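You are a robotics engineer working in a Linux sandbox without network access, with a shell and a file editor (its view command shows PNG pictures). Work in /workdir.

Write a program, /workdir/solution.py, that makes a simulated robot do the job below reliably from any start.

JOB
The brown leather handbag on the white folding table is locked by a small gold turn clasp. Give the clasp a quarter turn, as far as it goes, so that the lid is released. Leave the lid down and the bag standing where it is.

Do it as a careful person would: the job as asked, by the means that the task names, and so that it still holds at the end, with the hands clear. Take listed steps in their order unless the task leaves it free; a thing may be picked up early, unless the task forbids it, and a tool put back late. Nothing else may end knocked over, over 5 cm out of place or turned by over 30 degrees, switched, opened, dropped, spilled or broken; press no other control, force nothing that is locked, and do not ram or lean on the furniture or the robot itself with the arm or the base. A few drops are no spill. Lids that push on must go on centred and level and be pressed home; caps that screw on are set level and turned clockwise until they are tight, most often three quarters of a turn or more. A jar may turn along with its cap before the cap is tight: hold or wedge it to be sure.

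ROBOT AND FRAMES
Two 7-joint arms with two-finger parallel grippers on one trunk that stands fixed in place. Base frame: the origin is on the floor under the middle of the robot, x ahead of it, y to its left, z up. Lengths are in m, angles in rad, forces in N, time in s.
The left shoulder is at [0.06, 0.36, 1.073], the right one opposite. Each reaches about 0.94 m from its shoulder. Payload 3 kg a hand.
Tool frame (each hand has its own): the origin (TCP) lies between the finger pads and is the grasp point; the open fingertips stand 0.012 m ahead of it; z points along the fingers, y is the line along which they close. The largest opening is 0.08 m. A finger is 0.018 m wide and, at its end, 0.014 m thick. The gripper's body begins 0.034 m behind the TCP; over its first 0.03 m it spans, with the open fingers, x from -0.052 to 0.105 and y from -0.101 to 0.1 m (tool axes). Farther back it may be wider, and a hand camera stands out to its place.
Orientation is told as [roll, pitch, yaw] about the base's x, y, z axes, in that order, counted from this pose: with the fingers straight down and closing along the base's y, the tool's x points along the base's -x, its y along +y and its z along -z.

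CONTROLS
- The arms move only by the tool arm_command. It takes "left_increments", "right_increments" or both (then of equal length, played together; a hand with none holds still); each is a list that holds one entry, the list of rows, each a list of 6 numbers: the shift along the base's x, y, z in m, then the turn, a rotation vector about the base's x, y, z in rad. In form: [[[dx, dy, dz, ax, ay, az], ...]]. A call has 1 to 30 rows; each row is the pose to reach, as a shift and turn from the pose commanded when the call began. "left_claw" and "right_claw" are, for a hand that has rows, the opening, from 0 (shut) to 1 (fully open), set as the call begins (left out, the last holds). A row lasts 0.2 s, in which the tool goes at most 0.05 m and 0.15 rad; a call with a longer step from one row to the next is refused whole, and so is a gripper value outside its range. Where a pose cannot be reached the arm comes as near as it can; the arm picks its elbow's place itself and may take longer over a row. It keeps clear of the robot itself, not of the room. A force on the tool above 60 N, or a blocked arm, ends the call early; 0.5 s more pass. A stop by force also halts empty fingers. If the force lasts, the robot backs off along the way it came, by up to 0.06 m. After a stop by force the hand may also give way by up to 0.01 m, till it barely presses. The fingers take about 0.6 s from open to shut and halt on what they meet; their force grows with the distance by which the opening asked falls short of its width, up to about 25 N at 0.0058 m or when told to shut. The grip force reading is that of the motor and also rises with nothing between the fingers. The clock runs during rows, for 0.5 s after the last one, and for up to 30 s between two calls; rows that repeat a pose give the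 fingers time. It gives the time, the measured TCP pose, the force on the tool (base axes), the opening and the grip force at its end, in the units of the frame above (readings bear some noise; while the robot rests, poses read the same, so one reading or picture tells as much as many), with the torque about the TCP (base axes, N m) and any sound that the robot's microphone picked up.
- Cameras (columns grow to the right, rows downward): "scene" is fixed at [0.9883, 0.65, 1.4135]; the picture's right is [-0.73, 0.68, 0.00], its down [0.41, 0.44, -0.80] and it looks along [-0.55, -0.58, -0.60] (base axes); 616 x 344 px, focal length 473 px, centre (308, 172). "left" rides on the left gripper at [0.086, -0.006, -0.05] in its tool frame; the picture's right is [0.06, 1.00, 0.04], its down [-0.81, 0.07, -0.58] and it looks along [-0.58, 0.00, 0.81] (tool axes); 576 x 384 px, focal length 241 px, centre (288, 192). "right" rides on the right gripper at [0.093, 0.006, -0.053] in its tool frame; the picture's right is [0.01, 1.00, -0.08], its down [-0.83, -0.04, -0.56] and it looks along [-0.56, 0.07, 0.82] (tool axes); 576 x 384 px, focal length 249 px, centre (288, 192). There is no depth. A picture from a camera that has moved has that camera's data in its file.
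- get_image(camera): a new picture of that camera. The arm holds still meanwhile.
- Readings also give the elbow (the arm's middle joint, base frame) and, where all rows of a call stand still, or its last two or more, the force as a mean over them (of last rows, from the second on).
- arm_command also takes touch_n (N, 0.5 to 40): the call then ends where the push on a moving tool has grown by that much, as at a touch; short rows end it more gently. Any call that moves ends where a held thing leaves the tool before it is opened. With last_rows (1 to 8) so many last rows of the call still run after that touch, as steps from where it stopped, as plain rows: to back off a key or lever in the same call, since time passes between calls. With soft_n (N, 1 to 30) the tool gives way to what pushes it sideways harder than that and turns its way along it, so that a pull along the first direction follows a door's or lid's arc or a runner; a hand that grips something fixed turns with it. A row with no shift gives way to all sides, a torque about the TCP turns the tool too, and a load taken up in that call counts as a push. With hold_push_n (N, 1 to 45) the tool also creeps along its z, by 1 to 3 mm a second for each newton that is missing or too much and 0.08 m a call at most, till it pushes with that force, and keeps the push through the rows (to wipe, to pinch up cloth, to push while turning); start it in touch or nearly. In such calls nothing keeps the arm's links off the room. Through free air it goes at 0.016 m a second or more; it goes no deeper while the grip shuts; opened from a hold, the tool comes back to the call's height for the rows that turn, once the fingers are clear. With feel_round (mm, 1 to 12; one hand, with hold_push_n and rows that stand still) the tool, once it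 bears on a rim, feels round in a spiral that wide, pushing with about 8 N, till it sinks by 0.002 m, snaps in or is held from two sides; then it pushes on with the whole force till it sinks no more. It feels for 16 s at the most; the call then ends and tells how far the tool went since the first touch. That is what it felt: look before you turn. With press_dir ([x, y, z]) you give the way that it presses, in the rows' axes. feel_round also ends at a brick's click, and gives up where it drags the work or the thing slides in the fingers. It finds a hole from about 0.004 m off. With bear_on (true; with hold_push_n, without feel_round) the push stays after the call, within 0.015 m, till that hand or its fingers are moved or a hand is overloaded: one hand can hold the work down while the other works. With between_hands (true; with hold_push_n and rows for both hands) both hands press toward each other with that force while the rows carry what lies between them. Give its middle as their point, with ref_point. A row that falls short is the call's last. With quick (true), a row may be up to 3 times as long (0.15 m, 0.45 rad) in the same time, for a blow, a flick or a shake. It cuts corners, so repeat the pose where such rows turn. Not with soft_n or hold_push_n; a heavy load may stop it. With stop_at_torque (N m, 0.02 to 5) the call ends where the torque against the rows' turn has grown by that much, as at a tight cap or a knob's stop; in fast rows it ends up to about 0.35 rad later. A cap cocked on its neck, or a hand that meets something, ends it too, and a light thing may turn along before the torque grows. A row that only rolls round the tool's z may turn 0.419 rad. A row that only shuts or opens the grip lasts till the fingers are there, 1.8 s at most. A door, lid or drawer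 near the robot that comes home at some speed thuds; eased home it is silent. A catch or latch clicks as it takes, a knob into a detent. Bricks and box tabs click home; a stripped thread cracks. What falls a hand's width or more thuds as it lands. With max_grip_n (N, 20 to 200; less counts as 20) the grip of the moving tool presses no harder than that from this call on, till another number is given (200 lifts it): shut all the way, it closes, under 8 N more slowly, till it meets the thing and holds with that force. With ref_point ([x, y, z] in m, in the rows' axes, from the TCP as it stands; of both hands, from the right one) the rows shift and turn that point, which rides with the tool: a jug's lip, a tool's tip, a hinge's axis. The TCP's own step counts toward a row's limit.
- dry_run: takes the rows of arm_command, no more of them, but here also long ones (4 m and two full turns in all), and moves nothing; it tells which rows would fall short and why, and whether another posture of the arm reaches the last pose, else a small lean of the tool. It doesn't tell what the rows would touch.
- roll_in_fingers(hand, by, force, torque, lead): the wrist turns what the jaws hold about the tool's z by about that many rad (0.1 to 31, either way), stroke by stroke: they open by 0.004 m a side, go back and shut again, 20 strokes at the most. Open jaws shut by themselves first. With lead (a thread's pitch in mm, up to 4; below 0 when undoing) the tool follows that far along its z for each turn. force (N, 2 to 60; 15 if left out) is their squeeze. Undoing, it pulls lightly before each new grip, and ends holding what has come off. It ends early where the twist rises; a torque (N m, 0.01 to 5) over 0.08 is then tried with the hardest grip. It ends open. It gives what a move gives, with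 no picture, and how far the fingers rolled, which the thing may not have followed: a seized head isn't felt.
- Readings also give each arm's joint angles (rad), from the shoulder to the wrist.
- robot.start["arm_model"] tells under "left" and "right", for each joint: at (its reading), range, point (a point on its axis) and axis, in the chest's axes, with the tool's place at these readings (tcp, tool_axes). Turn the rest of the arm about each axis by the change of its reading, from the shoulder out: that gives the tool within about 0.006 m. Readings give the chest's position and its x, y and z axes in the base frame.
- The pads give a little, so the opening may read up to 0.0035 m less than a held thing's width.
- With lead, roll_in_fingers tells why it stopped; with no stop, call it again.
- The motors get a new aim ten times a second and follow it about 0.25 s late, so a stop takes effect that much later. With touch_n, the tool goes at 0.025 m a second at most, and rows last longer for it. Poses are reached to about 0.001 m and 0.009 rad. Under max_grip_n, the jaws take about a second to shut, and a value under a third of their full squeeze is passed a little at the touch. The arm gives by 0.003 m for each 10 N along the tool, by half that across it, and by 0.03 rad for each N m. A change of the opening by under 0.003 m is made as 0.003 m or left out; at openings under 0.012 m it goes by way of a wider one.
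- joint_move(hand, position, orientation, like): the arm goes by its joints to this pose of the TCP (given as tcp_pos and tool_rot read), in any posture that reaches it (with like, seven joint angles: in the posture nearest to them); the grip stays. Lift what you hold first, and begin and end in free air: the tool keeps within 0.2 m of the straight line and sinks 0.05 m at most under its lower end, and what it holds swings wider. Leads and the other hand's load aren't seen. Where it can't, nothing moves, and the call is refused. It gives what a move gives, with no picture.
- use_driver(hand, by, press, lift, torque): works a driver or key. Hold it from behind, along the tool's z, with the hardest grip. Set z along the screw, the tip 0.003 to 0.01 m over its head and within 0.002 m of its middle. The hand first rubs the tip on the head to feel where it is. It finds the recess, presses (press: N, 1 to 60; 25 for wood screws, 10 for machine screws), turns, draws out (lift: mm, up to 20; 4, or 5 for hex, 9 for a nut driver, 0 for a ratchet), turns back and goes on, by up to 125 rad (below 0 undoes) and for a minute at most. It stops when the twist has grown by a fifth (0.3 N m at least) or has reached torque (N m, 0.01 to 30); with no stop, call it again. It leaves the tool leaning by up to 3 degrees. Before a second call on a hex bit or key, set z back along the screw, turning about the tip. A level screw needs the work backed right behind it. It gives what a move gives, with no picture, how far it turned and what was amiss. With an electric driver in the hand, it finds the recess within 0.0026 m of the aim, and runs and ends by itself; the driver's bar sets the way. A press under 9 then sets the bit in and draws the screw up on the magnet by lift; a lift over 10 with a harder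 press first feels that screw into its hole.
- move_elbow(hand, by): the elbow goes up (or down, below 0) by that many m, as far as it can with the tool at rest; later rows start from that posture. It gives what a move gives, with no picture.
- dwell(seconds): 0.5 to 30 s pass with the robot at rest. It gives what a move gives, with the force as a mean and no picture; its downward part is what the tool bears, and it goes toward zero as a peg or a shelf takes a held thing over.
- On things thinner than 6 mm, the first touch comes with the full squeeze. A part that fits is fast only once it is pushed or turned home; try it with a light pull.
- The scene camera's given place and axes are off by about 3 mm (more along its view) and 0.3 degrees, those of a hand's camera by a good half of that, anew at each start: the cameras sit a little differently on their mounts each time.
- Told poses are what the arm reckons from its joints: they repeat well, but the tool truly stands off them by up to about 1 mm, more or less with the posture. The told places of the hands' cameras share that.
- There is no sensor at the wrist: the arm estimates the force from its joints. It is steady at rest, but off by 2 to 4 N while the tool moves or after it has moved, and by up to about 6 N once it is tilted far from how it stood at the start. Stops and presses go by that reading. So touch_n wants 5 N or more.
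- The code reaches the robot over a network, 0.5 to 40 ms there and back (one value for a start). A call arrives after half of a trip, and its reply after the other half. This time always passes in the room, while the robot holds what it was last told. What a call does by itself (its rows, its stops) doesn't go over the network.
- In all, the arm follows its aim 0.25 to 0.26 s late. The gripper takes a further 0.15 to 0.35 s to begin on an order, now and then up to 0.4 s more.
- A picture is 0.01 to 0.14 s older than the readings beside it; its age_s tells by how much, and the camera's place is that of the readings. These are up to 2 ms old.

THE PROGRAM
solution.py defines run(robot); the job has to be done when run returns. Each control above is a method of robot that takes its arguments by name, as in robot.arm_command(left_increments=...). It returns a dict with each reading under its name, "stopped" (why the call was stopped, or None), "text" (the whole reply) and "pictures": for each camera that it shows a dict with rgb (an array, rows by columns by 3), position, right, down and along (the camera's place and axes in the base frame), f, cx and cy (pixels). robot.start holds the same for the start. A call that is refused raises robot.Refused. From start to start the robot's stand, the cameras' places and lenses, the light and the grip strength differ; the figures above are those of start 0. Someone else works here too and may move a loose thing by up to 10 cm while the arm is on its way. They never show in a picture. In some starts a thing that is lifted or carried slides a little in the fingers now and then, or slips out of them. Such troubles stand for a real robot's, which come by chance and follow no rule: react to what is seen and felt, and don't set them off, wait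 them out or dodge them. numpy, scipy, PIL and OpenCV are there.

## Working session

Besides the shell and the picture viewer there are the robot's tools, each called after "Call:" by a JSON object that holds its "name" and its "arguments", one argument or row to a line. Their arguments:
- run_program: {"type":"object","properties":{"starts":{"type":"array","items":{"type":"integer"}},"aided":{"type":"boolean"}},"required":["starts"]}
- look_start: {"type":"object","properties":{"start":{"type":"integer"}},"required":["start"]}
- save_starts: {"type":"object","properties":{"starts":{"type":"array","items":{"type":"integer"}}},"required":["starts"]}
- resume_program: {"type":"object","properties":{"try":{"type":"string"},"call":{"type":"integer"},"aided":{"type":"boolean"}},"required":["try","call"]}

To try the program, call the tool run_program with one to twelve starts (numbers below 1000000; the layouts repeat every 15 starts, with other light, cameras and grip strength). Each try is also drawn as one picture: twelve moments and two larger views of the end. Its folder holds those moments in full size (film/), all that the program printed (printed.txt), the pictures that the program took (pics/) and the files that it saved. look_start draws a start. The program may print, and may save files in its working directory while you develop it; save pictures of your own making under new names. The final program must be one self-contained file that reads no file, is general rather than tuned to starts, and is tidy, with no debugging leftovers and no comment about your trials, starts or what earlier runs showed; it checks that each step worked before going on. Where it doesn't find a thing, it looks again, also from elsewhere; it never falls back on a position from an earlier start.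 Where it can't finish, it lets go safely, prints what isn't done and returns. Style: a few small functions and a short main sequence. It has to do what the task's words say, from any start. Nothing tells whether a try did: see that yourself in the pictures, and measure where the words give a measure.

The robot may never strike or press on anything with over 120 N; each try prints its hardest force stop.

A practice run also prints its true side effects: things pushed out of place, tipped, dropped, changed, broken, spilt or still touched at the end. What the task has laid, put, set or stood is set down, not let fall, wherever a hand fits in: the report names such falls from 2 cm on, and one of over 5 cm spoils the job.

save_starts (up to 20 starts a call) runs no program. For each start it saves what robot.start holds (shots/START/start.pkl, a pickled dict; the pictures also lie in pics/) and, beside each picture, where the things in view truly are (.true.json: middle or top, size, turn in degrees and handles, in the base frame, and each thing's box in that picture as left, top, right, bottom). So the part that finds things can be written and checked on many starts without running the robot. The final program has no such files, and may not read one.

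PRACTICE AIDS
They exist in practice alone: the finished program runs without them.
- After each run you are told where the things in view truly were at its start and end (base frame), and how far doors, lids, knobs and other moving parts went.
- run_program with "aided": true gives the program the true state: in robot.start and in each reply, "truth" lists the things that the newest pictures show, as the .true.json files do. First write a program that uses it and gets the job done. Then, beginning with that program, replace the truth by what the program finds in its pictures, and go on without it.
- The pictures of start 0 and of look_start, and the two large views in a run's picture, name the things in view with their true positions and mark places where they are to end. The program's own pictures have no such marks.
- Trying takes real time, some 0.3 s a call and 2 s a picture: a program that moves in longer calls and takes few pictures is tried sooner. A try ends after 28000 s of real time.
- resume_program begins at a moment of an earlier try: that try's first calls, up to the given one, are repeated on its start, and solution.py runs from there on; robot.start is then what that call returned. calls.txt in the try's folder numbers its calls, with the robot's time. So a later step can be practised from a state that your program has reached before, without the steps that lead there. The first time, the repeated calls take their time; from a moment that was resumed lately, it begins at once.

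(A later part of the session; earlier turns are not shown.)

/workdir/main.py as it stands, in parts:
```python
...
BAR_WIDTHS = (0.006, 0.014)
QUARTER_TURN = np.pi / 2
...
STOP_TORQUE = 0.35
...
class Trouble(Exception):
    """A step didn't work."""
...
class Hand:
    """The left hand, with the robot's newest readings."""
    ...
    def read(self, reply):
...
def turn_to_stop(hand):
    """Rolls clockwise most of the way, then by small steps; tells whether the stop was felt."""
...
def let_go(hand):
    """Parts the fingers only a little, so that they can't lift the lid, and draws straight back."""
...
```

```bash
cd /workdir && cp main.py solution.py && wc -l solution.py && cat solution.py
```

```text
410 solution.py
"""Gives the handbag's gold turn clasp a quarter turn with the left hand.

The hand's camera finds the clasp and measures it from several sides. The fingertips then pinch
the front of its bar, clear of the lid's pin, and roll it clockwise about its post to the stop.
"""
import cv2
import numpy as np
from scipy.ndimage import gaussian_filter1d, map_coordinates, percentile_filter
from scipy.optimize import least_squares
from scipy.spatial.transform import Rotation

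# An estimate is a vector: the clasp's pivot, the heading of its axis, how far it is turned, its
# relative size, the errors of the camera's mount, and the pixels by which blur widens the gold.
PIVOT, YAW, ANGLE, SIZE, CAM_SHIFT, CAM_TILT, BLUR = slice(0, 3), 3, 4, 5, slice(6, 9), slice(9, 12), 12
SPREAD_ONE_VIEW = np.array([0.1] * 3 + [0.03, 1, 1e-5] + [1e-6] * 6 + [0.3])
SPREAD_MANY_VIEWS = np.array([0.1] * 3 + [1, 1, 0.03, 0.002, 0.002] + [0.003] * 4 + [0.5])

# The clasp's parts in mm from its pivot (x into the bag, z up): front, back, half width, bottom, top.
BAR = (-10.0, -4.0, 4.6, -15.6, 28.3)
HOOK = (-10.0, 3.0, 4.6, 22.3, 28.3)
PIN = (0.0, 6.3, 4.0, 16.0, 21.0)
PLATE = (6.3, 6.3, 12.0, 19.8, 37.6)
DISC_FRONT, DISC_RADIUS = 9.7, 10.6
GOLD_AREA = 8.4e-4  # m^2, as seen from obliquely above

FINGERS_DOWN = np.diag([-1.0, 1.0, -1.0])
LEVEL_RPY = [0.0, np.pi / 2, np.pi]  # fingers ahead, camera on top
LEVEL = Rotation.from_euler("xyz", LEVEL_RPY).as_matrix() @ FINGERS_DOWN
WRIST_HIGH = np.array([0.75, 0.95, -0.63, 1.7, -2.72, 0.84, 0.24])  # keeps the arm over the furniture

# Places counted from a shoulder.
RAISED = {"left": (0.46, -0.03, 0.08), "right": (0.42, 0.08, 0.08)}
LOOKOUTS = [(0.52, -0.14, 0.03), (0.42, -0.10, 0.02), (0.52, -0.28, 0.05), (0.58, -0.02, 0.08)]

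# Stances before the clasp: stand-off (m), offset along the tool's x (m), roll and swing (rad).
NEARING = [(0.14, 0.07, 0.0, 0.0), (0.07, -0.01, 0.0, 0.0)]
SIDE_VIEWS = [(0.07, -0.01, 1.2, 0.0), (0.08, -0.01, 0.0, 0.6), (0.07, -0.01, -1.2, 0.0), (0.05, 0.0, 0.0, 0.0)]
ALONG_OPEN_BAR = (0.07, -0.01, np.pi / 2, 0.0)
READY_STANDOFF, PINCH_STANDOFF = 0.05, 0.0177

FARTHEST = 1.05
FULL_OPENING = 0.08
BAR_WIDTHS = (0.006, 0.014)
QUARTER_TURN = np.pi / 2
OPEN_WITHIN = np.radians(2.5)
STOP_TORQUE = 0.35
ATTEMPTS = 5


class Trouble(Exception):
    """A step didn't work."""


class OutOfReach(Trouble):
    """The arm's present posture doesn't reach a pose."""


# ---------------------------------------------------------------- the clasp's shape

def corners(front, back, half, bottom, top):
    return np.array([[x, y, z] for x in (front, back)
                     for y, z in ((-half, bottom), (half, bottom), (half, top), (-half, top))])


def outline(face, spacing=2.0):
    """Points round a flat face, each with the outline's direction there."""
    samples = []
    for a, b in zip(face, np.roll(face, -1, axis=0)):
        length = np.linalg.norm(b - a)
        for t in np.linspace(0, 1, max(int(length / spacing), 1) + 2)[1:-1]:
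            samples.append(np.r_[a + t * (b - a), (b - a) / length])
    return np.array(samples)


DISC = np.array([[DISC_FRONT, DISC_RADIUS * np.cos(t), DISC_RADIUS * np.sin(t)]
                 for t in np.linspace(0, 2 * np.pi, 30, endpoint=False)])
# Each entry: a part's points, and whether it turns.
FACES = [(corners(*BAR)[:4], True), (corners(*PLATE)[:4], False), (DISC, False)]
SOLIDS = [(corners(*BAR), True), (corners(*HOOK), True), (corners(*PIN), False)] + FACES[1:]
EDGE_POINTS, EDGE_WAYS = np.hsplit(np.vstack([outline(face) for face, _ in FACES]), 2)
EDGE_TURNS = np.concatenate([[turns] * len(outline(face)) for face, turns in FACES])


def project(view, clasp, points, turns):
    """The pixels at which points of the clasp appear."""
    turned = Rotation.from_euler("x", clasp[ANGLE]).apply(points)
    points = np.where(np.reshape(turns, (-1, 1)), turned, points) * clasp[SIZE] / 1000
    points = Rotation.from_euler("z", clasp[YAW]).apply(points) + clasp[PIVOT]
    seen = (points - view["position"]) @ view["axes"] - clasp[CAM_SHIFT]
    seen = Rotation.from_rotvec(clasp[CAM_TILT]).apply(seen)
    return view["f"] * seen[:, :2] / seen[:, 2:] + view["centre"]


def hulls(view, clasp, parts):
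    return [cv2.convexHull(project(view, clasp, *part).astype(np.float32)) for part in parts]


# ---------------------------------------------------------------- seeing

def make_view(picture):
    """A picture with its camera's axes and a map that is high on gold and low on brown leather."""
    rgb = np.asarray(picture["rgb"], np.float32)
    gold = rgb @ np.float32([-0.75, 1.7, -0.95]) / (rgb.mean(axis=2) + 60)
    return {"rgb": cv2.GaussianBlur(rgb, (0, 0), 1.0), "gold": cv2.GaussianBlur(gold, (0, 0), 0.7),
            "position": np.array(picture["position"]), "f": picture["f"],
            "axes": np.column_stack([picture[axis] for axis in ("right", "down", "along")]),
            "centre": np.array([picture["cx"], picture["cy"]]) - 0.5}


def gold_on_leather(view):
    """Rough estimates, one for each gold patch of a likely size that has brown leather round it."""
    gold = view["gold"]
    ground = cv2.resize(percentile_filter(gold[::4, ::4], 30, size=15), gold.shape[::-1])
    patches = cv2.morphologyEx(np.uint8(gold - ground > 0.17), cv2.MORPH_OPEN, np.ones((2, 2)))
    patches = cv2.morphologyEx(patches, cv2.MORPH_CLOSE, np.ones((3, 1)))
    brown = view["rgb"][..., 0] > 1.25 * view["rgb"][..., 1]
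    count, labels, stats, middles = cv2.connectedComponentsWithStats(patches)
    for i in range(1, count):
        depth = view["f"] * np.sqrt(GOLD_AREA / stats[i, cv2.CC_STAT_AREA])
        if not 0.15 < depth < 0.75:
            continue
        patch = np.uint8(labels == i)
        ring = cv2.dilate(patch, np.ones((19, 19))) > cv2.dilate(patch, np.ones((5, 5)))
        if brown[ring].mean() > 0.7:
            ray = view["axes"] @ np.r_[(middles[i] - view["centre"]) / view["f"], 1]
            yield np.r_[view["position"] + depth * ray - [0, 0, 0.012], 0, 0, 1, np.zeros(6), 0.4]


def variants(view, clasp, angles):
    """The estimate moved nearer and farther along its line of sight, at each of these angles."""
    for factor in np.geomspace(0.7, 1.4, 15):
        for angle in angles:
            other = clasp.copy()
            other[PIVOT] = view["position"] + factor * (clasp[PIVOT] - view["position"])
            other[ANGLE] = angle
            yield other


def match(view, clasp, slack=25):
    """Slides the clasp's silhouette over the picture; gives the best likeness and its estimate."""
    shapes = hulls(view, clasp, FACES + SOLIDS[1:3])
    x, y, w, h = cv2.boundingRect(np.vstack(shapes))
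    rim = max(w, h) // 4
    origin, size = np.array([x, y]) - rim, np.array([w, h]) + 2 * rim
    template = np.zeros(size[::-1] * 4, np.float32)
    for shape in shapes:
        cv2.fillConvexPoly(template, np.int32((shape - origin + 0.5) * 4), 1.0)
    template = cv2.resize(template, None, fx=0.25, fy=0.25, interpolation=cv2.INTER_AREA)
    window = cv2.getRectSubPix(view["gold"], (size + 2 * slack).tolist(), (origin + (size - 1) / 2).tolist())
    scores = cv2.matchTemplate(window, cv2.GaussianBlur(template, (0, 0), 1.0), cv2.TM_CCOEFF_NORMED)
    _, likeness, _, place = cv2.minMaxLoc(scores)
    depth = (clasp[PIVOT] - view["position"]) @ view["axes"][:, 2]
    moved = clasp.copy()
    moved[PIVOT] += view["axes"][:, :2] @ (np.array(place) - slack) * depth / view["f"]
    return likeness, moved


def best_match(view, guesses, least):
    """The estimate that suits the picture best, or None if none looks like the clasp."""
    likeness, clasp = max((match(view, guess) for guess in guesses), key=lambda m: m[0], default=(0, None))
    return clasp if likeness > least else None


def outside(shapes, pixels):
    return np.array([all(cv2.pointPolygonTest(shape, pixel, True) < -1.5 for shape in shapes)
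                     for pixel in pixels.tolist()])


def find_edges(view, clasp, reach):
    """Where the gold ends near the outline's free points: their indices, pixels and normals."""
    pixels = project(view, clasp, EDGE_POINTS, EDGE_TURNS)
    ways = project(view, clasp, EDGE_POINTS + EDGE_WAYS, EDGE_TURNS) - pixels
    normals = ways[:, ::-1] * [1, -1] / np.linalg.norm(ways, axis=1, keepdims=True)
    solids = hulls(view, clasp, SOLIDS)
    unhidden = EDGE_TURNS | outside(solids[:2], pixels - normals)
    free = np.flatnonzero(unhidden & outside(solids, pixels + 2 * normals))
    steps = np.arange(-reach - 2, reach + 2.05, 0.1)
    lines = pixels[free, None] + steps[:, None] * normals[free, None]
    profiles = map_coordinates(view["gold"], [lines[..., 1], lines[..., 0]], order=1, mode="nearest")
    steepest = gaussian_filter1d(profiles, 6, order=1, axis=1)[:, 20:-20].argmin(axis=1) + 20
    return free, lines[np.arange(len(free)), steepest], normals[free]


def misses(view, clasp, edges):
    """How far the outline lies from the edges found, in pixels."""
    free, pixels, normals = edges
    expected = project(view, clasp, EDGE_POINTS, EDGE_TURNS)[free]
    return np.sum((expected - pixels) * normals, axis=1) + clasp[BLUR]


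def fit(views, seeds, spread, reaches):
    """Fits one estimate to the edges in all the views, beginning with each view's own seed."""
    clasp = prior = seeds[-1]

    def cost(trial):
        off = np.concatenate([misses(view, trial, found) for view, found in zip(views, edges)])
        return np.r_[np.sign(off) * np.sqrt(0.5 * np.log1p(2 * off ** 2)), (trial - prior) / spread]

    for reach in reaches:
        edges = [find_edges(view, seed, reach) for view, seed in zip(views, seeds)]
        clasp = least_squares(cost, clasp, x_scale=np.minimum(spread, 0.01), max_nfev=30).x
        seeds = [clasp] * len(views)
    return clasp


def agrees(view, clasp, pixels):
    """Whether most of the outline lies within so many pixels of the picture's edges."""
    return np.mean(np.abs(misses(view, clasp, find_edges(view, clasp, pixels + 4))) < pixels) > 0.75


def follow(view, clasp):
    """The estimate renewed from one picture in which the clasp should be near its last place."""
    seed = best_match(view, variants(view, clasp, np.linspace(0, QUARTER_TURN, 9)), 0.75)
    if seed is None:
        raise Trouble("the clasp isn't where it was last seen")
    return fit([view], [seed], SPREAD_ONE_VIEW, (5, 3, 2))


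# ---------------------------------------------------------------- moving

def ramp(change, max_turn=0.14):
    """Rows that make a shift and turn evenly and then rest."""
    count = int(max(np.linalg.norm(change[:3]) / 0.025, np.linalg.norm(change[3:]) / max_turn)) + 1
    count = min(count, 28)
    return [[(change * min(row + 1, count) / count).tolist() for row in range(count + 2)]]


class Hand:
    """The left hand, with the robot's newest readings."""

    def __init__(self, robot):
        self.robot = robot
        self.side = 1  # -1 mirrors the arm's posture
        self.at_clasp = False
        self.read(robot.start)

    def read(self, reply):
        self.readings = reply
        self.position = np.array(reply["left_tcp_pos"])
        self.axes = Rotation.from_euler("xyz", reply["left_tool_rot"]).as_matrix() @ FINGERS_DOWN
        self.width = reply["left_gripper_width"]
        self.roll = np.arctan2(-self.axes[2, 1], self.axes[2, 0])
        self.resistance = -np.dot(reply["left_torque"], self.axes[:, 2])
        if reply["stopped"]:
            raise Trouble(reply["stopped"])

    def shoulder(self, arm="left"):
        return np.add(self.readings["chest position"], self.robot.start["arm_model"][arm]["point"][0])

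    def look(self):
        return make_view(self.robot.get_image(camera="left")["pictures"]["left"])

    def step(self, shift=(0, 0, 0), turn=(0, 0, 0), max_turn=0.14, **options):
        self.read(self.robot.arm_command(left_increments=ramp(np.r_[shift, turn], max_turn), **options))

    def gap(self, position, axes):
        return position - self.position, Rotation.from_matrix(axes @ self.axes.T).as_rotvec()

    def face(self, clasp, standoff, offset, roll, swing, within=0.02):
        """Takes a stance before the clasp, to within so many m and ten times as many rad."""
        axes = Rotation.from_euler("xz", [roll, clasp[YAW] + self.side * swing]).as_matrix() @ LEVEL
        position = clasp[PIVOT] + axes @ [offset, 0, -standoff]
        for _ in range(3):
            self.step(*self.gap(position, axes))
            shift, turn = self.gap(position, axes)
            error = max(np.linalg.norm(shift), np.linalg.norm(turn) / 10)
            if error < within / 2 or error > 3 * within:
                break
        if error > within:
            raise OutOfReach("the arm falls short of its place before the clasp")


# ---------------------------------------------------------------- the steps

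def raise_hands(hand):
    """Lifts both hands into free air, the right one out of the left one's way."""
    rows = {f"{arm}_increments": ramp(np.r_[hand.shoulder(arm) + place - hand.readings[f"{arm}_tcp_pos"], 0, 0, 0])
            for arm, place in RAISED.items()}
    count = max(len(path) for path, in rows.values())
    rows = {name: [path + path[-1:] * (count - len(path))] for name, (path,) in rows.items()}
    hand.read(hand.robot.arm_command(left_claw=1, **rows))


def search(hand):
    """Levels the hand and looks over the table from one lookout after another."""
    lookouts = hand.shoulder() + np.multiply(LOOKOUTS, [1, hand.side, 1])
    posture = WRIST_HIGH * np.resize([hand.side, 1], 7)
    hand.read(hand.robot.joint_move(hand="left", position=lookouts[0].tolist(), orientation=LEVEL_RPY,
                                    like=posture.tolist()))
    for lookout in lookouts:
        hand.step(*hand.gap(lookout, LEVEL), left_claw=1)
        view = hand.look()
        angles = np.linspace(0, QUARTER_TURN, 4)
        guesses = [guess for patch in gold_on_leather(view) for guess in variants(view, patch, angles)]
        clasp = best_match(view, guesses, 0.86)
        if clasp is not None and np.linalg.norm(clasp[PIVOT] - hand.shoulder()) < FARTHEST:
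            return clasp
    raise Trouble("no gold clasp on brown leather is in sight")


def measure(hand, clasp):
    """Comes near and views the clasp from several sides, which also calibrates the camera."""
    views, seeds = [], []
    for stance in NEARING:
        hand.face(clasp, *stance)
        views.append(hand.look())
        clasp = follow(views[-1], clasp)
        seeds.append(clasp)
    for stance in SIDE_VIEWS:
        hand.face(clasp, *stance)
        views.append(hand.look())
        seeds.append(follow(views[-1], clasp))
        if np.linalg.norm(seeds[-1][PIVOT] - clasp[PIVOT]) > 0.02:
            raise Trouble("the clasp shows in another place")
    clasp = fit(views, seeds, SPREAD_MANY_VIEWS, (2, 2))
    if not all(agrees(view, clasp, 3) for view in views):
        raise Trouble("the views of the clasp disagree")
    return clasp


def pinch(hand, clasp):
    """Takes the bar over its post with the very tips of the fingers."""
    hand.face(clasp, READY_STANDOFF, 0, clasp[ANGLE], 0, within=0.004)
    hand.at_clasp = True
    hand.face(clasp, PINCH_STANDOFF, 0, clasp[ANGLE], 0, within=0.0016)
    if not agrees(hand.look(), clasp, 3):
        raise Trouble("the clasp isn't between the fingers")
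    hand.step(left_claw=0)
    if not BAR_WIDTHS[0] < hand.width < BAR_WIDTHS[1]:
        raise Trouble("the fingers didn't close on the bar")


def turn_to_stop(hand):
    """Rolls clockwise most of the way, then by small steps; tells whether the stop was felt."""
    axis = hand.axes[:, 2]
    hand.step(turn=axis * max(QUARTER_TURN - 0.06 - hand.roll, 0), max_turn=0.07, stop_at_torque=1.2)
    running = hand.resistance
    for _ in range(8):
        if hand.width < BAR_WIDTHS[0]:
            raise Trouble("the bar slipped out of the fingers")
        hand.step(turn=axis * 0.022)
        if hand.resistance - running > STOP_TORQUE and hand.roll > QUARTER_TURN:
            return True
    return False


def let_go(hand):
    """Parts the fingers only a little, so that they can't lift the lid, and draws straight back."""
    opening = min((max(hand.width, BAR_WIDTHS[1]) + 0.004) / FULL_OPENING, 1)
    for _ in range(3):
        hand.step(left_claw=opening)
        if hand.width > BAR_WIDTHS[1]:
            hand.step(shift=-0.05 * hand.axes[:, 2])
            hand.at_clasp = False
            hand.step(left_claw=1)
            return
    raise Trouble("the fingers don't open")


def check(hand, clasp):
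    """Looks whether the bar lies level, with the lid's plate still down beside it."""
    hand.face(clasp, *ALONG_OPEN_BAR)
    view = hand.look()
    now = follow(view, clasp)
    if now[ANGLE] < QUARTER_TURN - OPEN_WITHIN:
        raise Trouble(f"the clasp stands at only {np.degrees(now[ANGLE]):.0f} degrees")
    if not agrees(view, now, 2):
        raise Trouble("the clasp and the lid's plate don't look as they should")
    return now


def withdraw(hand):
    """Backs away from the bag and rises."""
    rise = max(hand.shoulder()[2] - hand.position[2], 0)
    hand.step(shift=[0, 0, rise] - 0.25 * rise * hand.axes[:, 2])


def recover(hand):
    """After a failed step: lets go and gets clear."""
    try:
        if hand.at_clasp:
            let_go(hand)
        withdraw(hand)
    except (Trouble, hand.robot.Refused) as why:
        print(f"Backing off was cut short: {why}.")


def run(robot):
    hand = Hand(robot)
    for attempt in range(ATTEMPTS):
        try:
            if attempt == 0:
                raise_hands(hand)
            clasp = measure(hand, search(hand))
            pinch(hand, clasp)
            felt_stop = turn_to_stop(hand)
            let_go(hand)
            now = check(hand, clasp)
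            withdraw(hand)
        except (Trouble, robot.Refused) as why:
            print(f"Attempt {attempt + 1} given up: {why}.")
            recover(hand)
            if isinstance(why, OutOfReach):
                hand.side = -hand.side
            continue
        print(f"Done: the clasp stands at {np.degrees(now[ANGLE]):.1f} degrees, its stop was "
              f"{'felt' if felt_stop else 'not felt'}, and it has shifted by "
              f"{1000 * np.linalg.norm(now[PIVOT] - clasp[PIVOT]):.1f} mm.")
        return
    print("Not done: the clasp couldn't be confirmed as turned to its stop.")
```

Call:
{"name": "run_program", "arguments": {
  "starts": [200,201,202,203,204,205,206,207,208,209,210,211],
  "aided": false
}}

```text
start 200: the program ran to its end; ended at 51 s after 31 calls; force stops 0; side effects: none; picture: runs/009_start200/film.png
truly, at the start (base frame, m): handbag turn clasp middle [0.8, 0.305, 0.889], turned to 0.0 degrees (shut 0.0, open 90.0); computer mouse middle [0.444, 0.677, 0.75], turned -56.0 degrees
truly, at the end (base frame, m): handbag turn clasp middle [0.8, 0.297, 0.882], turned to 90.0 degrees (shut 0.0, open 90.0); handbag lid middle [0.882, 0.31, 0.933], turned to -0.0 degrees (shut 0.0, open 105.0); leather handbag middle [0.885, 0.31, 0.823], turned -86.0 degrees; shoulder strap middle [0.74, 0.531, 0.759]
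truly, parts that move: handbag turn clasp turns from 0 (shut) to 90 (open) degrees: 0 at the start, 0 to 90 on the way, 90 at the end; handbag lid turns from 0 (shut) to 105 (open) degrees: -0 at the start, -0 to -0 on the way, -0 at the end
Done: the clasp stands at 90.0 degrees, its stop was felt, and it has shifted by 1.0 mm.

start 201: the program ran to its end; ended at 53 s after 33 calls; force stops 0; side effects: none; picture: runs/009_start201/film.png
truly, at the start (base frame, m): handbag turn clasp middle [0.841, 0.191, 0.892], turned to 0.0 degrees (shut 0.0, open 90.0); shoulder strap middle [0.811, 0.451, 0.762]; small glass middle [0.923, -0.231, 0.78], turned -4.0 degrees; handbag lid middle [0.923, 0.185, 0.935], turned to -0.0 degrees (shut 0.0, open 105.0)
truly, at the end (base frame, m): handbag turn clasp middle [0.839, 0.184, 0.884], turned to 90.0 degrees (shut 0.0, open 90.0); handbag lid middle [0.922, 0.186, 0.935], turned to -0.0 degrees (shut 0.0, open 105.0); leather handbag middle [0.925, 0.185, 0.826], turned -94.0 degrees; shoulder strap middle [0.81, 0.451, 0.762]
truly, parts that move: handbag turn clasp turns from 0 (shut) to 90 (open) degrees: 0 at the start, 0 to 90 on the way, 90 at the end; handbag lid turns from 0 (shut) to 105 (open) degrees: -0 at the start, -0 to -0 on the way, -0 at the end
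Done: the clasp stands at 89.6 degrees, its stop was felt, and it has shifted by 1.5 mm.

start 202: the program ran to its end; ended at 48 s after 31 calls; force stops 0; side effects: none; picture: runs/009_start202/film.png
truly, at the start (base frame, m): handbag turn clasp middle [0.829, 0.206, 0.894], turned to 0.0 degrees (shut 0.0, open 90.0); shoulder strap middle [0.786, 0.47, 0.764]; computer mouse middle [0.527, 0.623, 0.755], turned -64.0 degrees; handbag lid middle [0.911, 0.201, 0.937], turned to -0.0 degrees (shut 0.0, open 105.0)
truly, at the end (base frame, m): handbag turn clasp middle [0.828, 0.199, 0.886], turned to 90.0 degrees (shut 0.0, open 90.0); handbag lid middle [0.911, 0.201, 0.937], turned to -0.0 degrees (shut 0.0, open 105.0); leather handbag middle [0.913, 0.201, 0.828], turned -94.0 degrees; shoulder strap middle [0.786, 0.47, 0.764]
truly, parts that move: handbag turn clasp turns from 0 (shut) to 90 (open) degrees: 0 at the start, 0 to 90 on the way, 90 at the end; handbag lid turns from 0 (shut) to 105 (open) degrees: -0 at the start, -0 to -0 on the way, -0 at the end
Done: the clasp stands at 89.8 degrees, its stop was felt, and it has shifted by 0.8 mm.

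start 203: the program ran to its end; ended at 50 s after 31 calls; force stops 0; side effects: none; picture: runs/009_start203/film.png
truly, at the start (base frame, m): handbag turn clasp middle [0.824, 0.281, 0.885], turned to 0.0 degrees (shut 0.0, open 90.0)
truly, at the end (base frame, m): handbag turn clasp middle [0.825, 0.274, 0.878], turned to 90.0 degrees (shut 0.0, open 90.0); handbag lid middle [0.907, 0.284, 0.929], turned to -0.0 degrees (shut 0.0, open 105.0); leather handbag middle [0.91, 0.284, 0.819], turned -88.0 degrees; shoulder strap middle [0.752, 0.53, 0.755]
truly, parts that move: handbag turn clasp turns from 0 (shut) to 90 (open) degrees: 0 at the start, 0 to 90 on the way, 90 at the end; handbag lid turns from 0 (shut) to 105 (open) degrees: -0 at the start, -0 to -0 on the way, -0 at the end
Done: the clasp stands at 90.1 degrees, its stop was felt, and it has shifted by 0.7 mm.

start 204: the program ran to its end; ended at 50 s after 31 calls; force stops 0; side effects: none; picture: runs/009_start204/film.png
truly, at the start (base frame, m): handbag turn clasp middle [0.758, 0.313, 0.892], turned to 0.0 degrees (shut 0.0, open 90.0); handbag lid middle [0.841, 0.318, 0.935], turned to -0.0 degrees (shut 0.0, open 105.0); computer mouse middle [0.406, 0.688, 0.754], turned -57.0 degrees; shoulder strap middle [0.722, 0.566, 0.761]
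truly, at the end (base frame, m): handbag turn clasp middle [0.758, 0.305, 0.884], turned to 90.0 degrees (shut 0.0, open 90.0); handbag lid middle [0.841, 0.318, 0.935], turned to -0.0 degrees (shut 0.0, open 105.0); leather handbag middle [0.843, 0.318, 0.826], turned -87.0 degrees; shoulder strap middle [0.722, 0.566, 0.761]
truly, parts that move: handbag turn clasp turns from 0 (shut) to 90 (open) degrees: 0 at the start, 0 to 90 on the way, 90 at the end; handbag lid turns from 0 (shut) to 105 (open) degrees: -0 at the start, -0 to -0 on the way, -0 at the end
Done: the clasp stands at 89.9 degrees, its stop was felt, and it has shifted by 1.5 mm.

start 205: the program ran to its end; ended at 50 s after 31 calls; force stops 0; side effects: none; picture: runs/009_start205/film.png
truly, at the start (base frame, m): handbag turn clasp middle [0.842, 0.213, 0.894], turned to 0.0 degrees (shut 0.0, open 90.0)
truly, at the end (base frame, m): handbag turn clasp middle [0.841, 0.207, 0.886], turned to 90.0 degrees (shut 0.0, open 90.0); handbag lid middle [0.924, 0.208, 0.937], turned to -0.0 degrees (shut 0.0, open 105.0); leather handbag middle [0.927, 0.208, 0.828], turned -94.0 degrees; shoulder strap middle [0.792, 0.452, 0.764]
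truly, parts that move: handbag turn clasp turns from 0 (shut) to 90 (open) degrees: 0 at the start, 0 to 90 on the way, 90 at the end; handbag lid turns from 0 (shut) to 105 (open) degrees: -0 at the start, -0 to -0 on the way, -0 at the end
Done: the clasp stands at 89.7 degrees, its stop was felt, and it has shifted by 0.9 mm.

start 206: the program ran to its end; ended at 49 s after 32 calls; force stops 0; side effects: none; picture: runs/009_start206/film.png
truly, at the start (base frame, m): handbag turn clasp middle [0.818, 0.216, 0.896], turned to 0.0 degrees (shut 0.0, open 90.0); computer mouse middle [0.47, 0.625, 0.759], turned -95.0 degrees; shoulder strap middle [0.796, 0.479, 0.766]; handbag lid middle [0.901, 0.211, 0.939], turned to -0.0 degrees (shut 0.0, open 105.0)
truly, at the end (base frame, m): handbag turn clasp middle [0.818, 0.21, 0.888], turned to 90.0 degrees (shut 0.0, open 90.0); handbag lid middle [0.901, 0.211, 0.939], turned to -0.0 degrees (shut 0.0, open 105.0); leather handbag middle [0.903, 0.211, 0.83], turned -94.0 degrees; shoulder strap middle [0.796, 0.479, 0.766]
truly, parts that move: handbag turn clasp turns from 0 (shut) to 90 (open) degrees: 0 at the start, 0 to 90 on the way, 90 at the end; handbag lid turns from 0 (shut) to 105 (open) degrees: -0 at the start, -0 to -0 on the way, -0 at the end
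Done: the clasp stands at 90.0 degrees, its stop was felt, and it has shifted by 0.7 mm.

start 207: the program ran to its end; ended at 50 s after 31 calls; force stops 0; side effects: none; picture: runs/009_start207/film.png
truly, at the start (base frame, m): handbag turn clasp middle [0.829, 0.297, 0.894], turned to 0.0 degrees (shut 0.0, open 90.0)
truly, at the end (base frame, m): handbag turn clasp middle [0.829, 0.289, 0.886], turned to 90.0 degrees (shut 0.0, open 90.0); handbag lid middle [0.912, 0.298, 0.937], turned to -0.0 degrees (shut 0.0, open 105.0); leather handbag middle [0.914, 0.298, 0.828], turned -89.0 degrees; shoulder strap middle [0.773, 0.539, 0.764]
truly, parts that move: handbag turn clasp turns from 0 (shut) to 90 (open) degrees: 0 at the start, 0 to 90 on the way, 90 at the end; handbag lid turns from 0 (shut) to 105 (open) degrees: -0 at the start, -0 to -0 on the way, -0 at the end
Done: the clasp stands at 90.1 degrees, its stop was felt, and it has shifted by 0.5 mm.

start 208: the program ran to its end; ended at 52 s after 31 calls; force stops 0; side effects: none; picture: runs/009_start208/film.png
truly, at the start (base frame, m): handbag turn clasp middle [0.769, 0.319, 0.886], turned to 0.0 degrees (shut 0.0, open 90.0); computer mouse middle [0.416, 0.693, 0.747], turned -57.0 degrees; shoulder strap middle [0.705, 0.586, 0.756]; handbag lid middle [0.852, 0.324, 0.929], turned to -0.0 degrees (shut 0.0, open 105.0)
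truly, at the end (base frame, m): handbag turn clasp middle [0.769, 0.313, 0.878], turned to 90.0 degrees (shut 0.0, open 90.0); handbag lid middle [0.851, 0.325, 0.929], turned to -0.0 degrees (shut 0.0, open 105.0); leather handbag middle [0.854, 0.325, 0.82], turned -87.0 degrees; shoulder strap middle [0.705, 0.586, 0.756]
truly, parts that move: handbag turn clasp turns from 0 (shut) to 90 (open) degrees: 0 at the start, 0 to 90 on the way, 90 at the end; handbag lid turns from 0 (shut) to 105 (open) degrees: -0 at the start, -0 to -0 on the way, -0 at the end
Done: the clasp stands at 89.8 degrees, its stop was felt, and it has shifted by 0.7 mm.

start 209: the program ran to its end; ended at 50 s after 32 calls; force stops 0; side effects: none; picture: runs/009_start209/film.png
truly, at the start (base frame, m): handbag turn clasp middle [0.848, 0.216, 0.887], turned to 0.0 degrees (shut 0.0, open 90.0); handbag lid middle [0.93, 0.211, 0.93], turned to -0.0 degrees (shut 0.0, open 105.0); computer mouse middle [0.492, 0.657, 0.748], turned -80.0 degrees
truly, at the end (base frame, m): handbag turn clasp middle [0.847, 0.209, 0.879], turned to 90.0 degrees (shut 0.0, open 90.0); handbag lid middle [0.929, 0.212, 0.93], turned to -0.0 degrees (shut 0.0, open 105.0); leather handbag middle [0.932, 0.212, 0.821], turned -93.0 degrees; shoulder strap middle [0.818, 0.448, 0.757]
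truly, parts that move: handbag turn clasp turns from 0 (shut) to 90 (open) degrees: 0 at the start, 0 to 90 on the way, 90 at the end; handbag lid turns from 0 (shut) to 105 (open) degrees: -0 at the start, -0 to -0 on the way, -0 at the end
Done: the clasp stands at 90.1 degrees, its stop was felt, and it has shifted by 1.0 mm.

start 210: the program ran to its end; ended at 53 s after 35 calls; force stops 0; side effects: none; picture: runs/009_start210/film.png
truly, at the start (base frame, m): handbag turn clasp middle [0.83, 0.237, 0.889], turned to 0.0 degrees (shut 0.0, open 90.0); handbag lid middle [0.912, 0.234, 0.933], turned to -0.0 degrees (shut 0.0, open 105.0)
truly, at the end (base frame, m): handbag turn clasp middle [0.829, 0.229, 0.882], turned to 90.0 degrees (shut 0.0, open 90.0); handbag lid middle [0.912, 0.234, 0.933], turned to -0.0 degrees (shut 0.0, open 105.0); leather handbag middle [0.915, 0.234, 0.824], turned -92.0 degrees; shoulder strap middle [0.764, 0.458, 0.76]
truly, parts that move: handbag turn clasp turns from 0 (shut) to 90 (open) degrees: 0 at the start, 0 to 90 on the way, 90 at the end; handbag lid turns from 0 (shut) to 105 (open) degrees: -0 at the start, -0 to -0 on the way, -0 at the end
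Done: the clasp stands at 90.2 degrees, its stop was not felt, and it has shifted by 0.9 mm.

start 211: the program ran to its end; ended at 51 s after 31 calls; force stops 0; side effects: none; picture: runs/009_start211/film.png
truly, at the start (base frame, m): handbag turn clasp middle [0.838, 0.175, 0.893], turned to 0.0 degrees (shut 0.0, open 90.0); shoulder strap middle [0.808, 0.422, 0.764]; computer mouse middle [0.546, 0.599, 0.754], turned -65.0 degrees; handbag lid middle [0.92, 0.168, 0.937], turned to -0.0 degrees (shut 0.0, open 105.0)
truly, at the end (base frame, m): handbag turn clasp middle [0.837, 0.168, 0.886], turned to 90.0 degrees (shut 0.0, open 90.0); handbag lid middle [0.92, 0.168, 0.937], turned to -0.0 degrees (shut 0.0, open 105.0); leather handbag middle [0.923, 0.168, 0.828], turned -95.0 degrees; shoulder strap middle [0.808, 0.422, 0.764]
truly, parts that move: handbag turn clasp turns from 0 (shut) to 90 (open) degrees: 0 at the start, 0 to 90 on the way, 90 at the end; handbag lid turns from 0 (shut) to 105 (open) degrees: -0 at the start, -0 to -0 on the way, -0 at the end
Done: the clasp stands at 89.9 degrees, its stop was felt, and it has shifted by 0.9 mm.
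```

View /workdir/runs/009_start210/film.png

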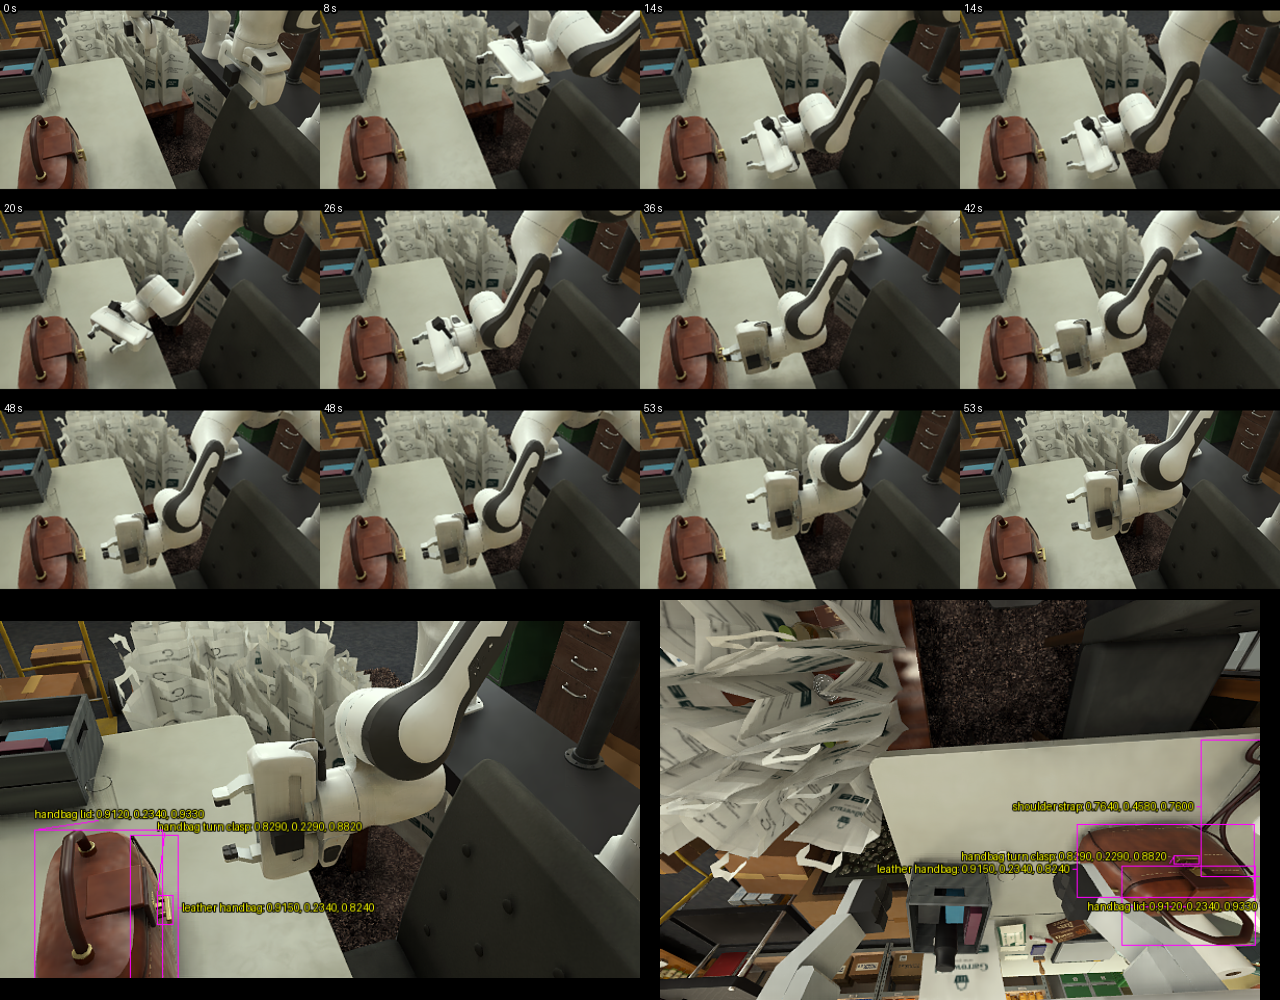

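View /workdir/runs/009_start204/film.png

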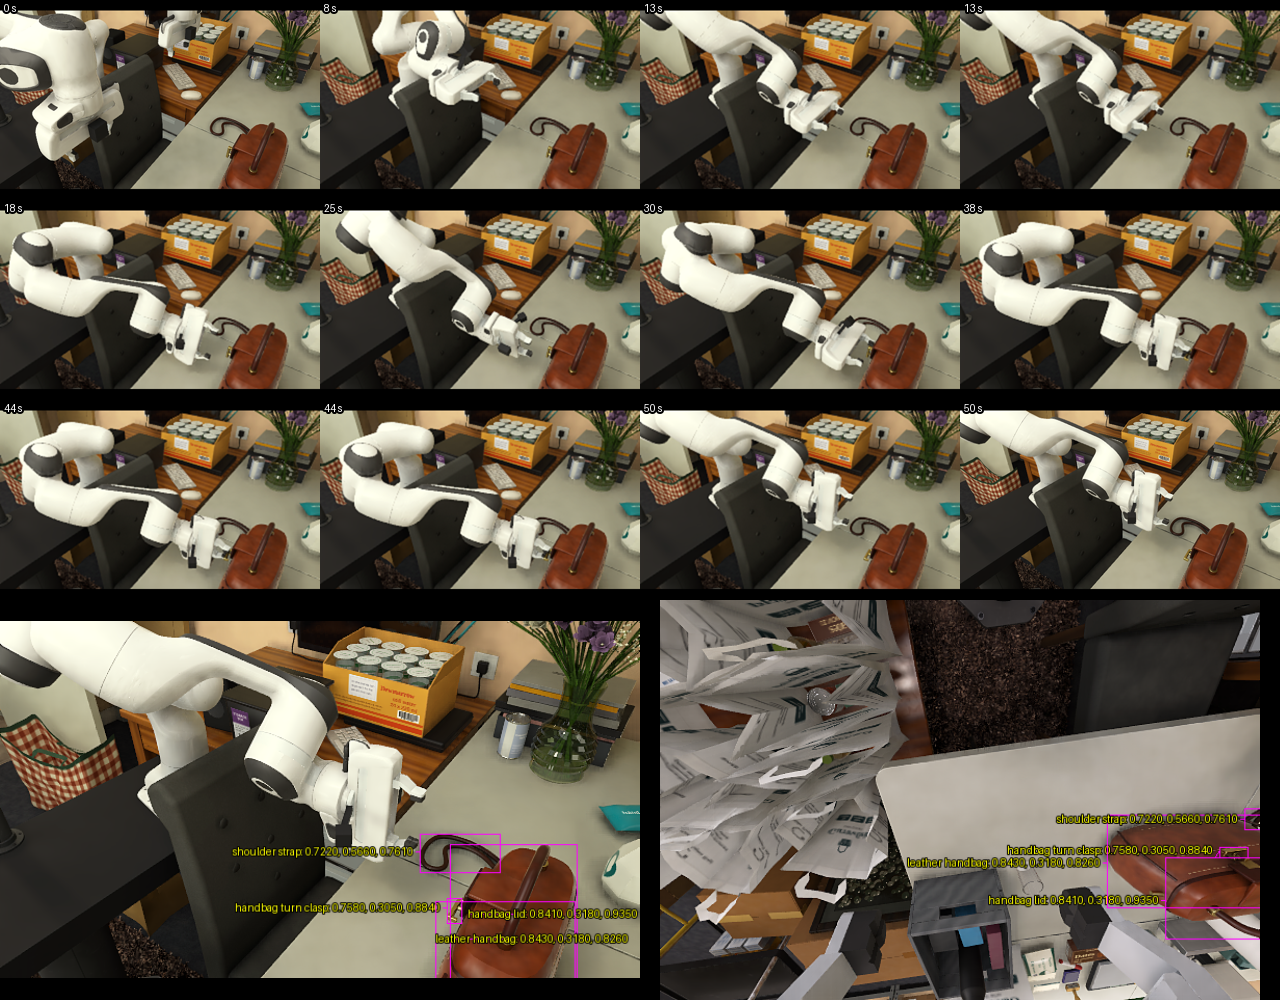

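```bash
cd /workdir && ls runs/009_start210 runs/009_start210/pics && cat runs/009_start210/calls.txt | cut -c1-400 && echo ---- && cat runs/009_start204/calls.txt | cut -c1-300 | tail -15; cmp main.py solution.py && echo same
```

```text
runs/009_start210:
calls.txt
film
film.png
pics
printed.txt
solution.py

runs/009_start210/pics:
000_left.json
000_left.png
000_right.json
000_right.png
000_scene.json
000_scene.png
005_left.json
005_left.png
007_left.json
007_left.png
010_left.json
010_left.png
012_left.json
012_left.png
015_left.json
015_left.png
017_left.json
017_left.png
020_left.json
020_left.png
023_left.json
023_left.png
041_left.json
041_left.png
1 3.5 s arm_command
2 7.9 s joint_move
3 9.0 s arm_command
4 9.0 s get_image
5 11.5 s arm_command
6 11.5 s get_image
7 13.8 s arm_command
8 13.8 s get_image
9 16.8 s arm_command
10 16.8 s get_image
11 20.0 s arm_command
12 20.0 s get_image
13 23.1 s arm_command
14 23.2 s get_image
15 26.1 s arm_command
16 26.2 s get_image
17 27.6 s arm_command
18 28.9 s arm_command
19 29.0 s get_image
20 30.9 s arm_command
21 36.3 s arm_command
22 37.4 s arm_command
23 38.5 s arm_command
24 39.7 s arm_command
25 40.8 s arm_command
26 41.9 s arm_command
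27 43.1 s arm_command
28 44.2 s arm_command
29 45.4 s arm_command
30 46.7 s arm_command
31 48.0 s arm_command
32 50.0 s arm_command
33 51.1 s arm_command
34 51.1 s get_image
35 53.3 s arm_command
----
17 29.1 s arm_command
18 30.5 s arm_command
19 30.5 s get_image
20 32.4 s arm_command
21 37.7 s arm_command
22 38.9 s arm_command
23 40.0 s arm_command
24 41.1 s arm_command
25 42.3 s arm_command
26 43.6 s arm_command
27 44.9 s arm_command
28 46.9 s arm_command
29 48.0 s arm_command
30 48.0 s get_image
31 50.2 s arm_command
same
```

```bash
cd /workdir && cp main.py solution.py && cat >> solution.py <<'EOF'


def run(robot):
    hand = Hand(robot)
    def show(tag):
        r = hand.readings
        print(tag, f"roll {np.degrees(hand.roll):.1f} res {hand.resistance:.3f} width {hand.width:.4f} grip {r['left_grasp_force']} F {r['left_contact_force']} T {r['left_torque']}")
    show("pinched")
    step = hand.step
    def logged(*a, **k):
        step(*a, **k)
        show("step")
    hand.step = logged
    print(turn_to_stop(hand))
    let_go(hand)
EOF
```

```text
(no output)
```

Call:
{"name": "resume_program", "arguments": {
  "try": "009_start210",
  "call": 20
}}

```text
start 210: the program ran to its end; ended at 50 s after 12 calls; force stops 0; side effects: none; picture: runs/010_start210/film.png
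truly, at the start (base frame, m): handbag turn clasp middle [0.83, 0.237, 0.889], turned to 0.0 degrees (shut 0.0, open 90.0); handbag lid middle [0.912, 0.234, 0.933], turned to -0.0 degrees (shut 0.0, open 105.0)
truly, at the end (base frame, m): handbag turn clasp middle [0.829, 0.229, 0.882], turned to 90.0 degrees (shut 0.0, open 90.0); handbag lid middle [0.912, 0.234, 0.933], turned to -0.0 degrees (shut 0.0, open 105.0); leather handbag middle [0.915, 0.234, 0.824], turned -92.0 degrees; shoulder strap middle [0.764, 0.458, 0.76]
truly, parts that move: handbag turn clasp turns from 0 (shut) to 90 (open) degrees: 0 at the start, 0 to 90 on the way, 90 at the end; handbag lid turns from 0 (shut) to 105 (open) degrees: -0 at the start, -0 to -0 on the way, -0 at the end
pinched roll 0.0 res 0.266 width 0.0098 grip 23.7 F [-0.8, -1.2, -1.7] T [-0.27, -0.15, 0.12]
step roll 86.6 res 0.522 width 0.0098 grip 24.0 F [-0.8, -1.3, -2.0] T [-0.53, -0.33, 0.33]
step roll 87.6 res 0.347 width 0.0098 grip 24.1 F [-1.1, -1.2, -1.6] T [-0.36, -0.54, 0.16]
step roll 89.2 res 0.254 width 0.0098 grip 23.9 F [-0.8, -2.2, -1.7] T [-0.26, -0.25, 0.69]
step roll 90.1 res 0.312 width 0.0098 grip 23.9 F [-0.8, -2.1, -1.3] T [-0.32, -0.33, 0.51]
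step roll 90.8 res 0.782 width 0.0098 grip 23.1 F [-0.2, -1.6, -1.2] T [-0.79, -0.29, 0.31]
step roll 92.1 res 0.637 width 0.0102 grip 24.0 F [-0.9, -2.1, -1.4] T [-0.64, -0.07, 0.48]
step roll 93.2 res 0.785 width 0.0106 grip 23.7 F [-0.6, -2.7, -1.2] T [-0.79, -0.14, 0.44]
step roll 94.6 res 0.778 width 0.0111 grip 24.0 F [-1.2, -1.4, -1.5] T [-0.79, -0.45, 0.26]
step roll 95.7 res 0.774 width 0.0113 grip 23.8 F [-1.1, -1.2, -1.4] T [-0.78, -0.23, 0.13]
False
step roll 96.8 res 0.104 width 0.0183 grip 0.1 F [-1.1, -1.5, -1.3] T [-0.11, -0.25, 0.29]
step roll 96.8 res 0.212 width 0.0183 grip 0.1 F [0.7, -2.1, -1.6] T [-0.22, -0.33, 0.37]
step roll 96.8 res 0.212 width 0.0799 grip 0.0 F [0.5, -1.9, -1.6] T [-0.22, -0.33, 0.35]
```

```bash
cd /workdir && cp main.py solution.py && cmp solution.py runs/009_start210/solution.py && echo restored
```

```text
restored
```

```bash
cd /workdir && python3 - <<'EOF'
s = open('main.py').read()
old = '''    running = hand.resistance
    for _ in range(8):
        if hand.width < BAR_WIDTHS[0]:
            raise Trouble("the bar slipped out of the fingers")
        hand.step(turn=axis * 0.022)
        if hand.resistance - running > STOP_TORQUE and hand.roll > QUARTER_TURN:
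            return True
    return False
'''
new = '''    running = [hand.resistance]
    for _ in range(8):
        if hand.width < BAR_WIDTHS[0]:
            raise Trouble("the bar slipped out of the fingers")
        hand.step(turn=axis * 0.022)
        if hand.roll < QUARTER_TURN:
            running.append(hand.resistance)
        elif hand.resistance - np.mean(running) > STOP_TORQUE:
            return True
    return False
'''
assert old in s
open('main.py','w').write(s.replace(old, new))
EOF
cp main.py solution.py && python3 -c "import solution" && grep -n -A16 "^def turn_to_stop" solution.py && grep -c "^def run" solution.py
```

```text
333:def turn_to_stop(hand):
334-    """Rolls clockwise most of the way, then by small steps; tells whether the stop was felt."""
335-    axis = hand.axes[:, 2]
336-    hand.step(turn=axis * max(QUARTER_TURN - 0.06 - hand.roll, 0), max_turn=0.07, stop_at_torque=1.2)
337-    running = [hand.resistance]
338-    for _ in range(8):
339-        if hand.width < BAR_WIDTHS[0]:
340-            raise Trouble("the bar slipped out of the fingers")
341-        hand.step(turn=axis * 0.022)
342-        if hand.roll < QUARTER_TURN:
343-            running.append(hand.resistance)
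344-        elif hand.resistance - np.mean(running) > STOP_TORQUE:
345-            return True
346-    return False
347-
348-
349-def let_go(hand):
1
```

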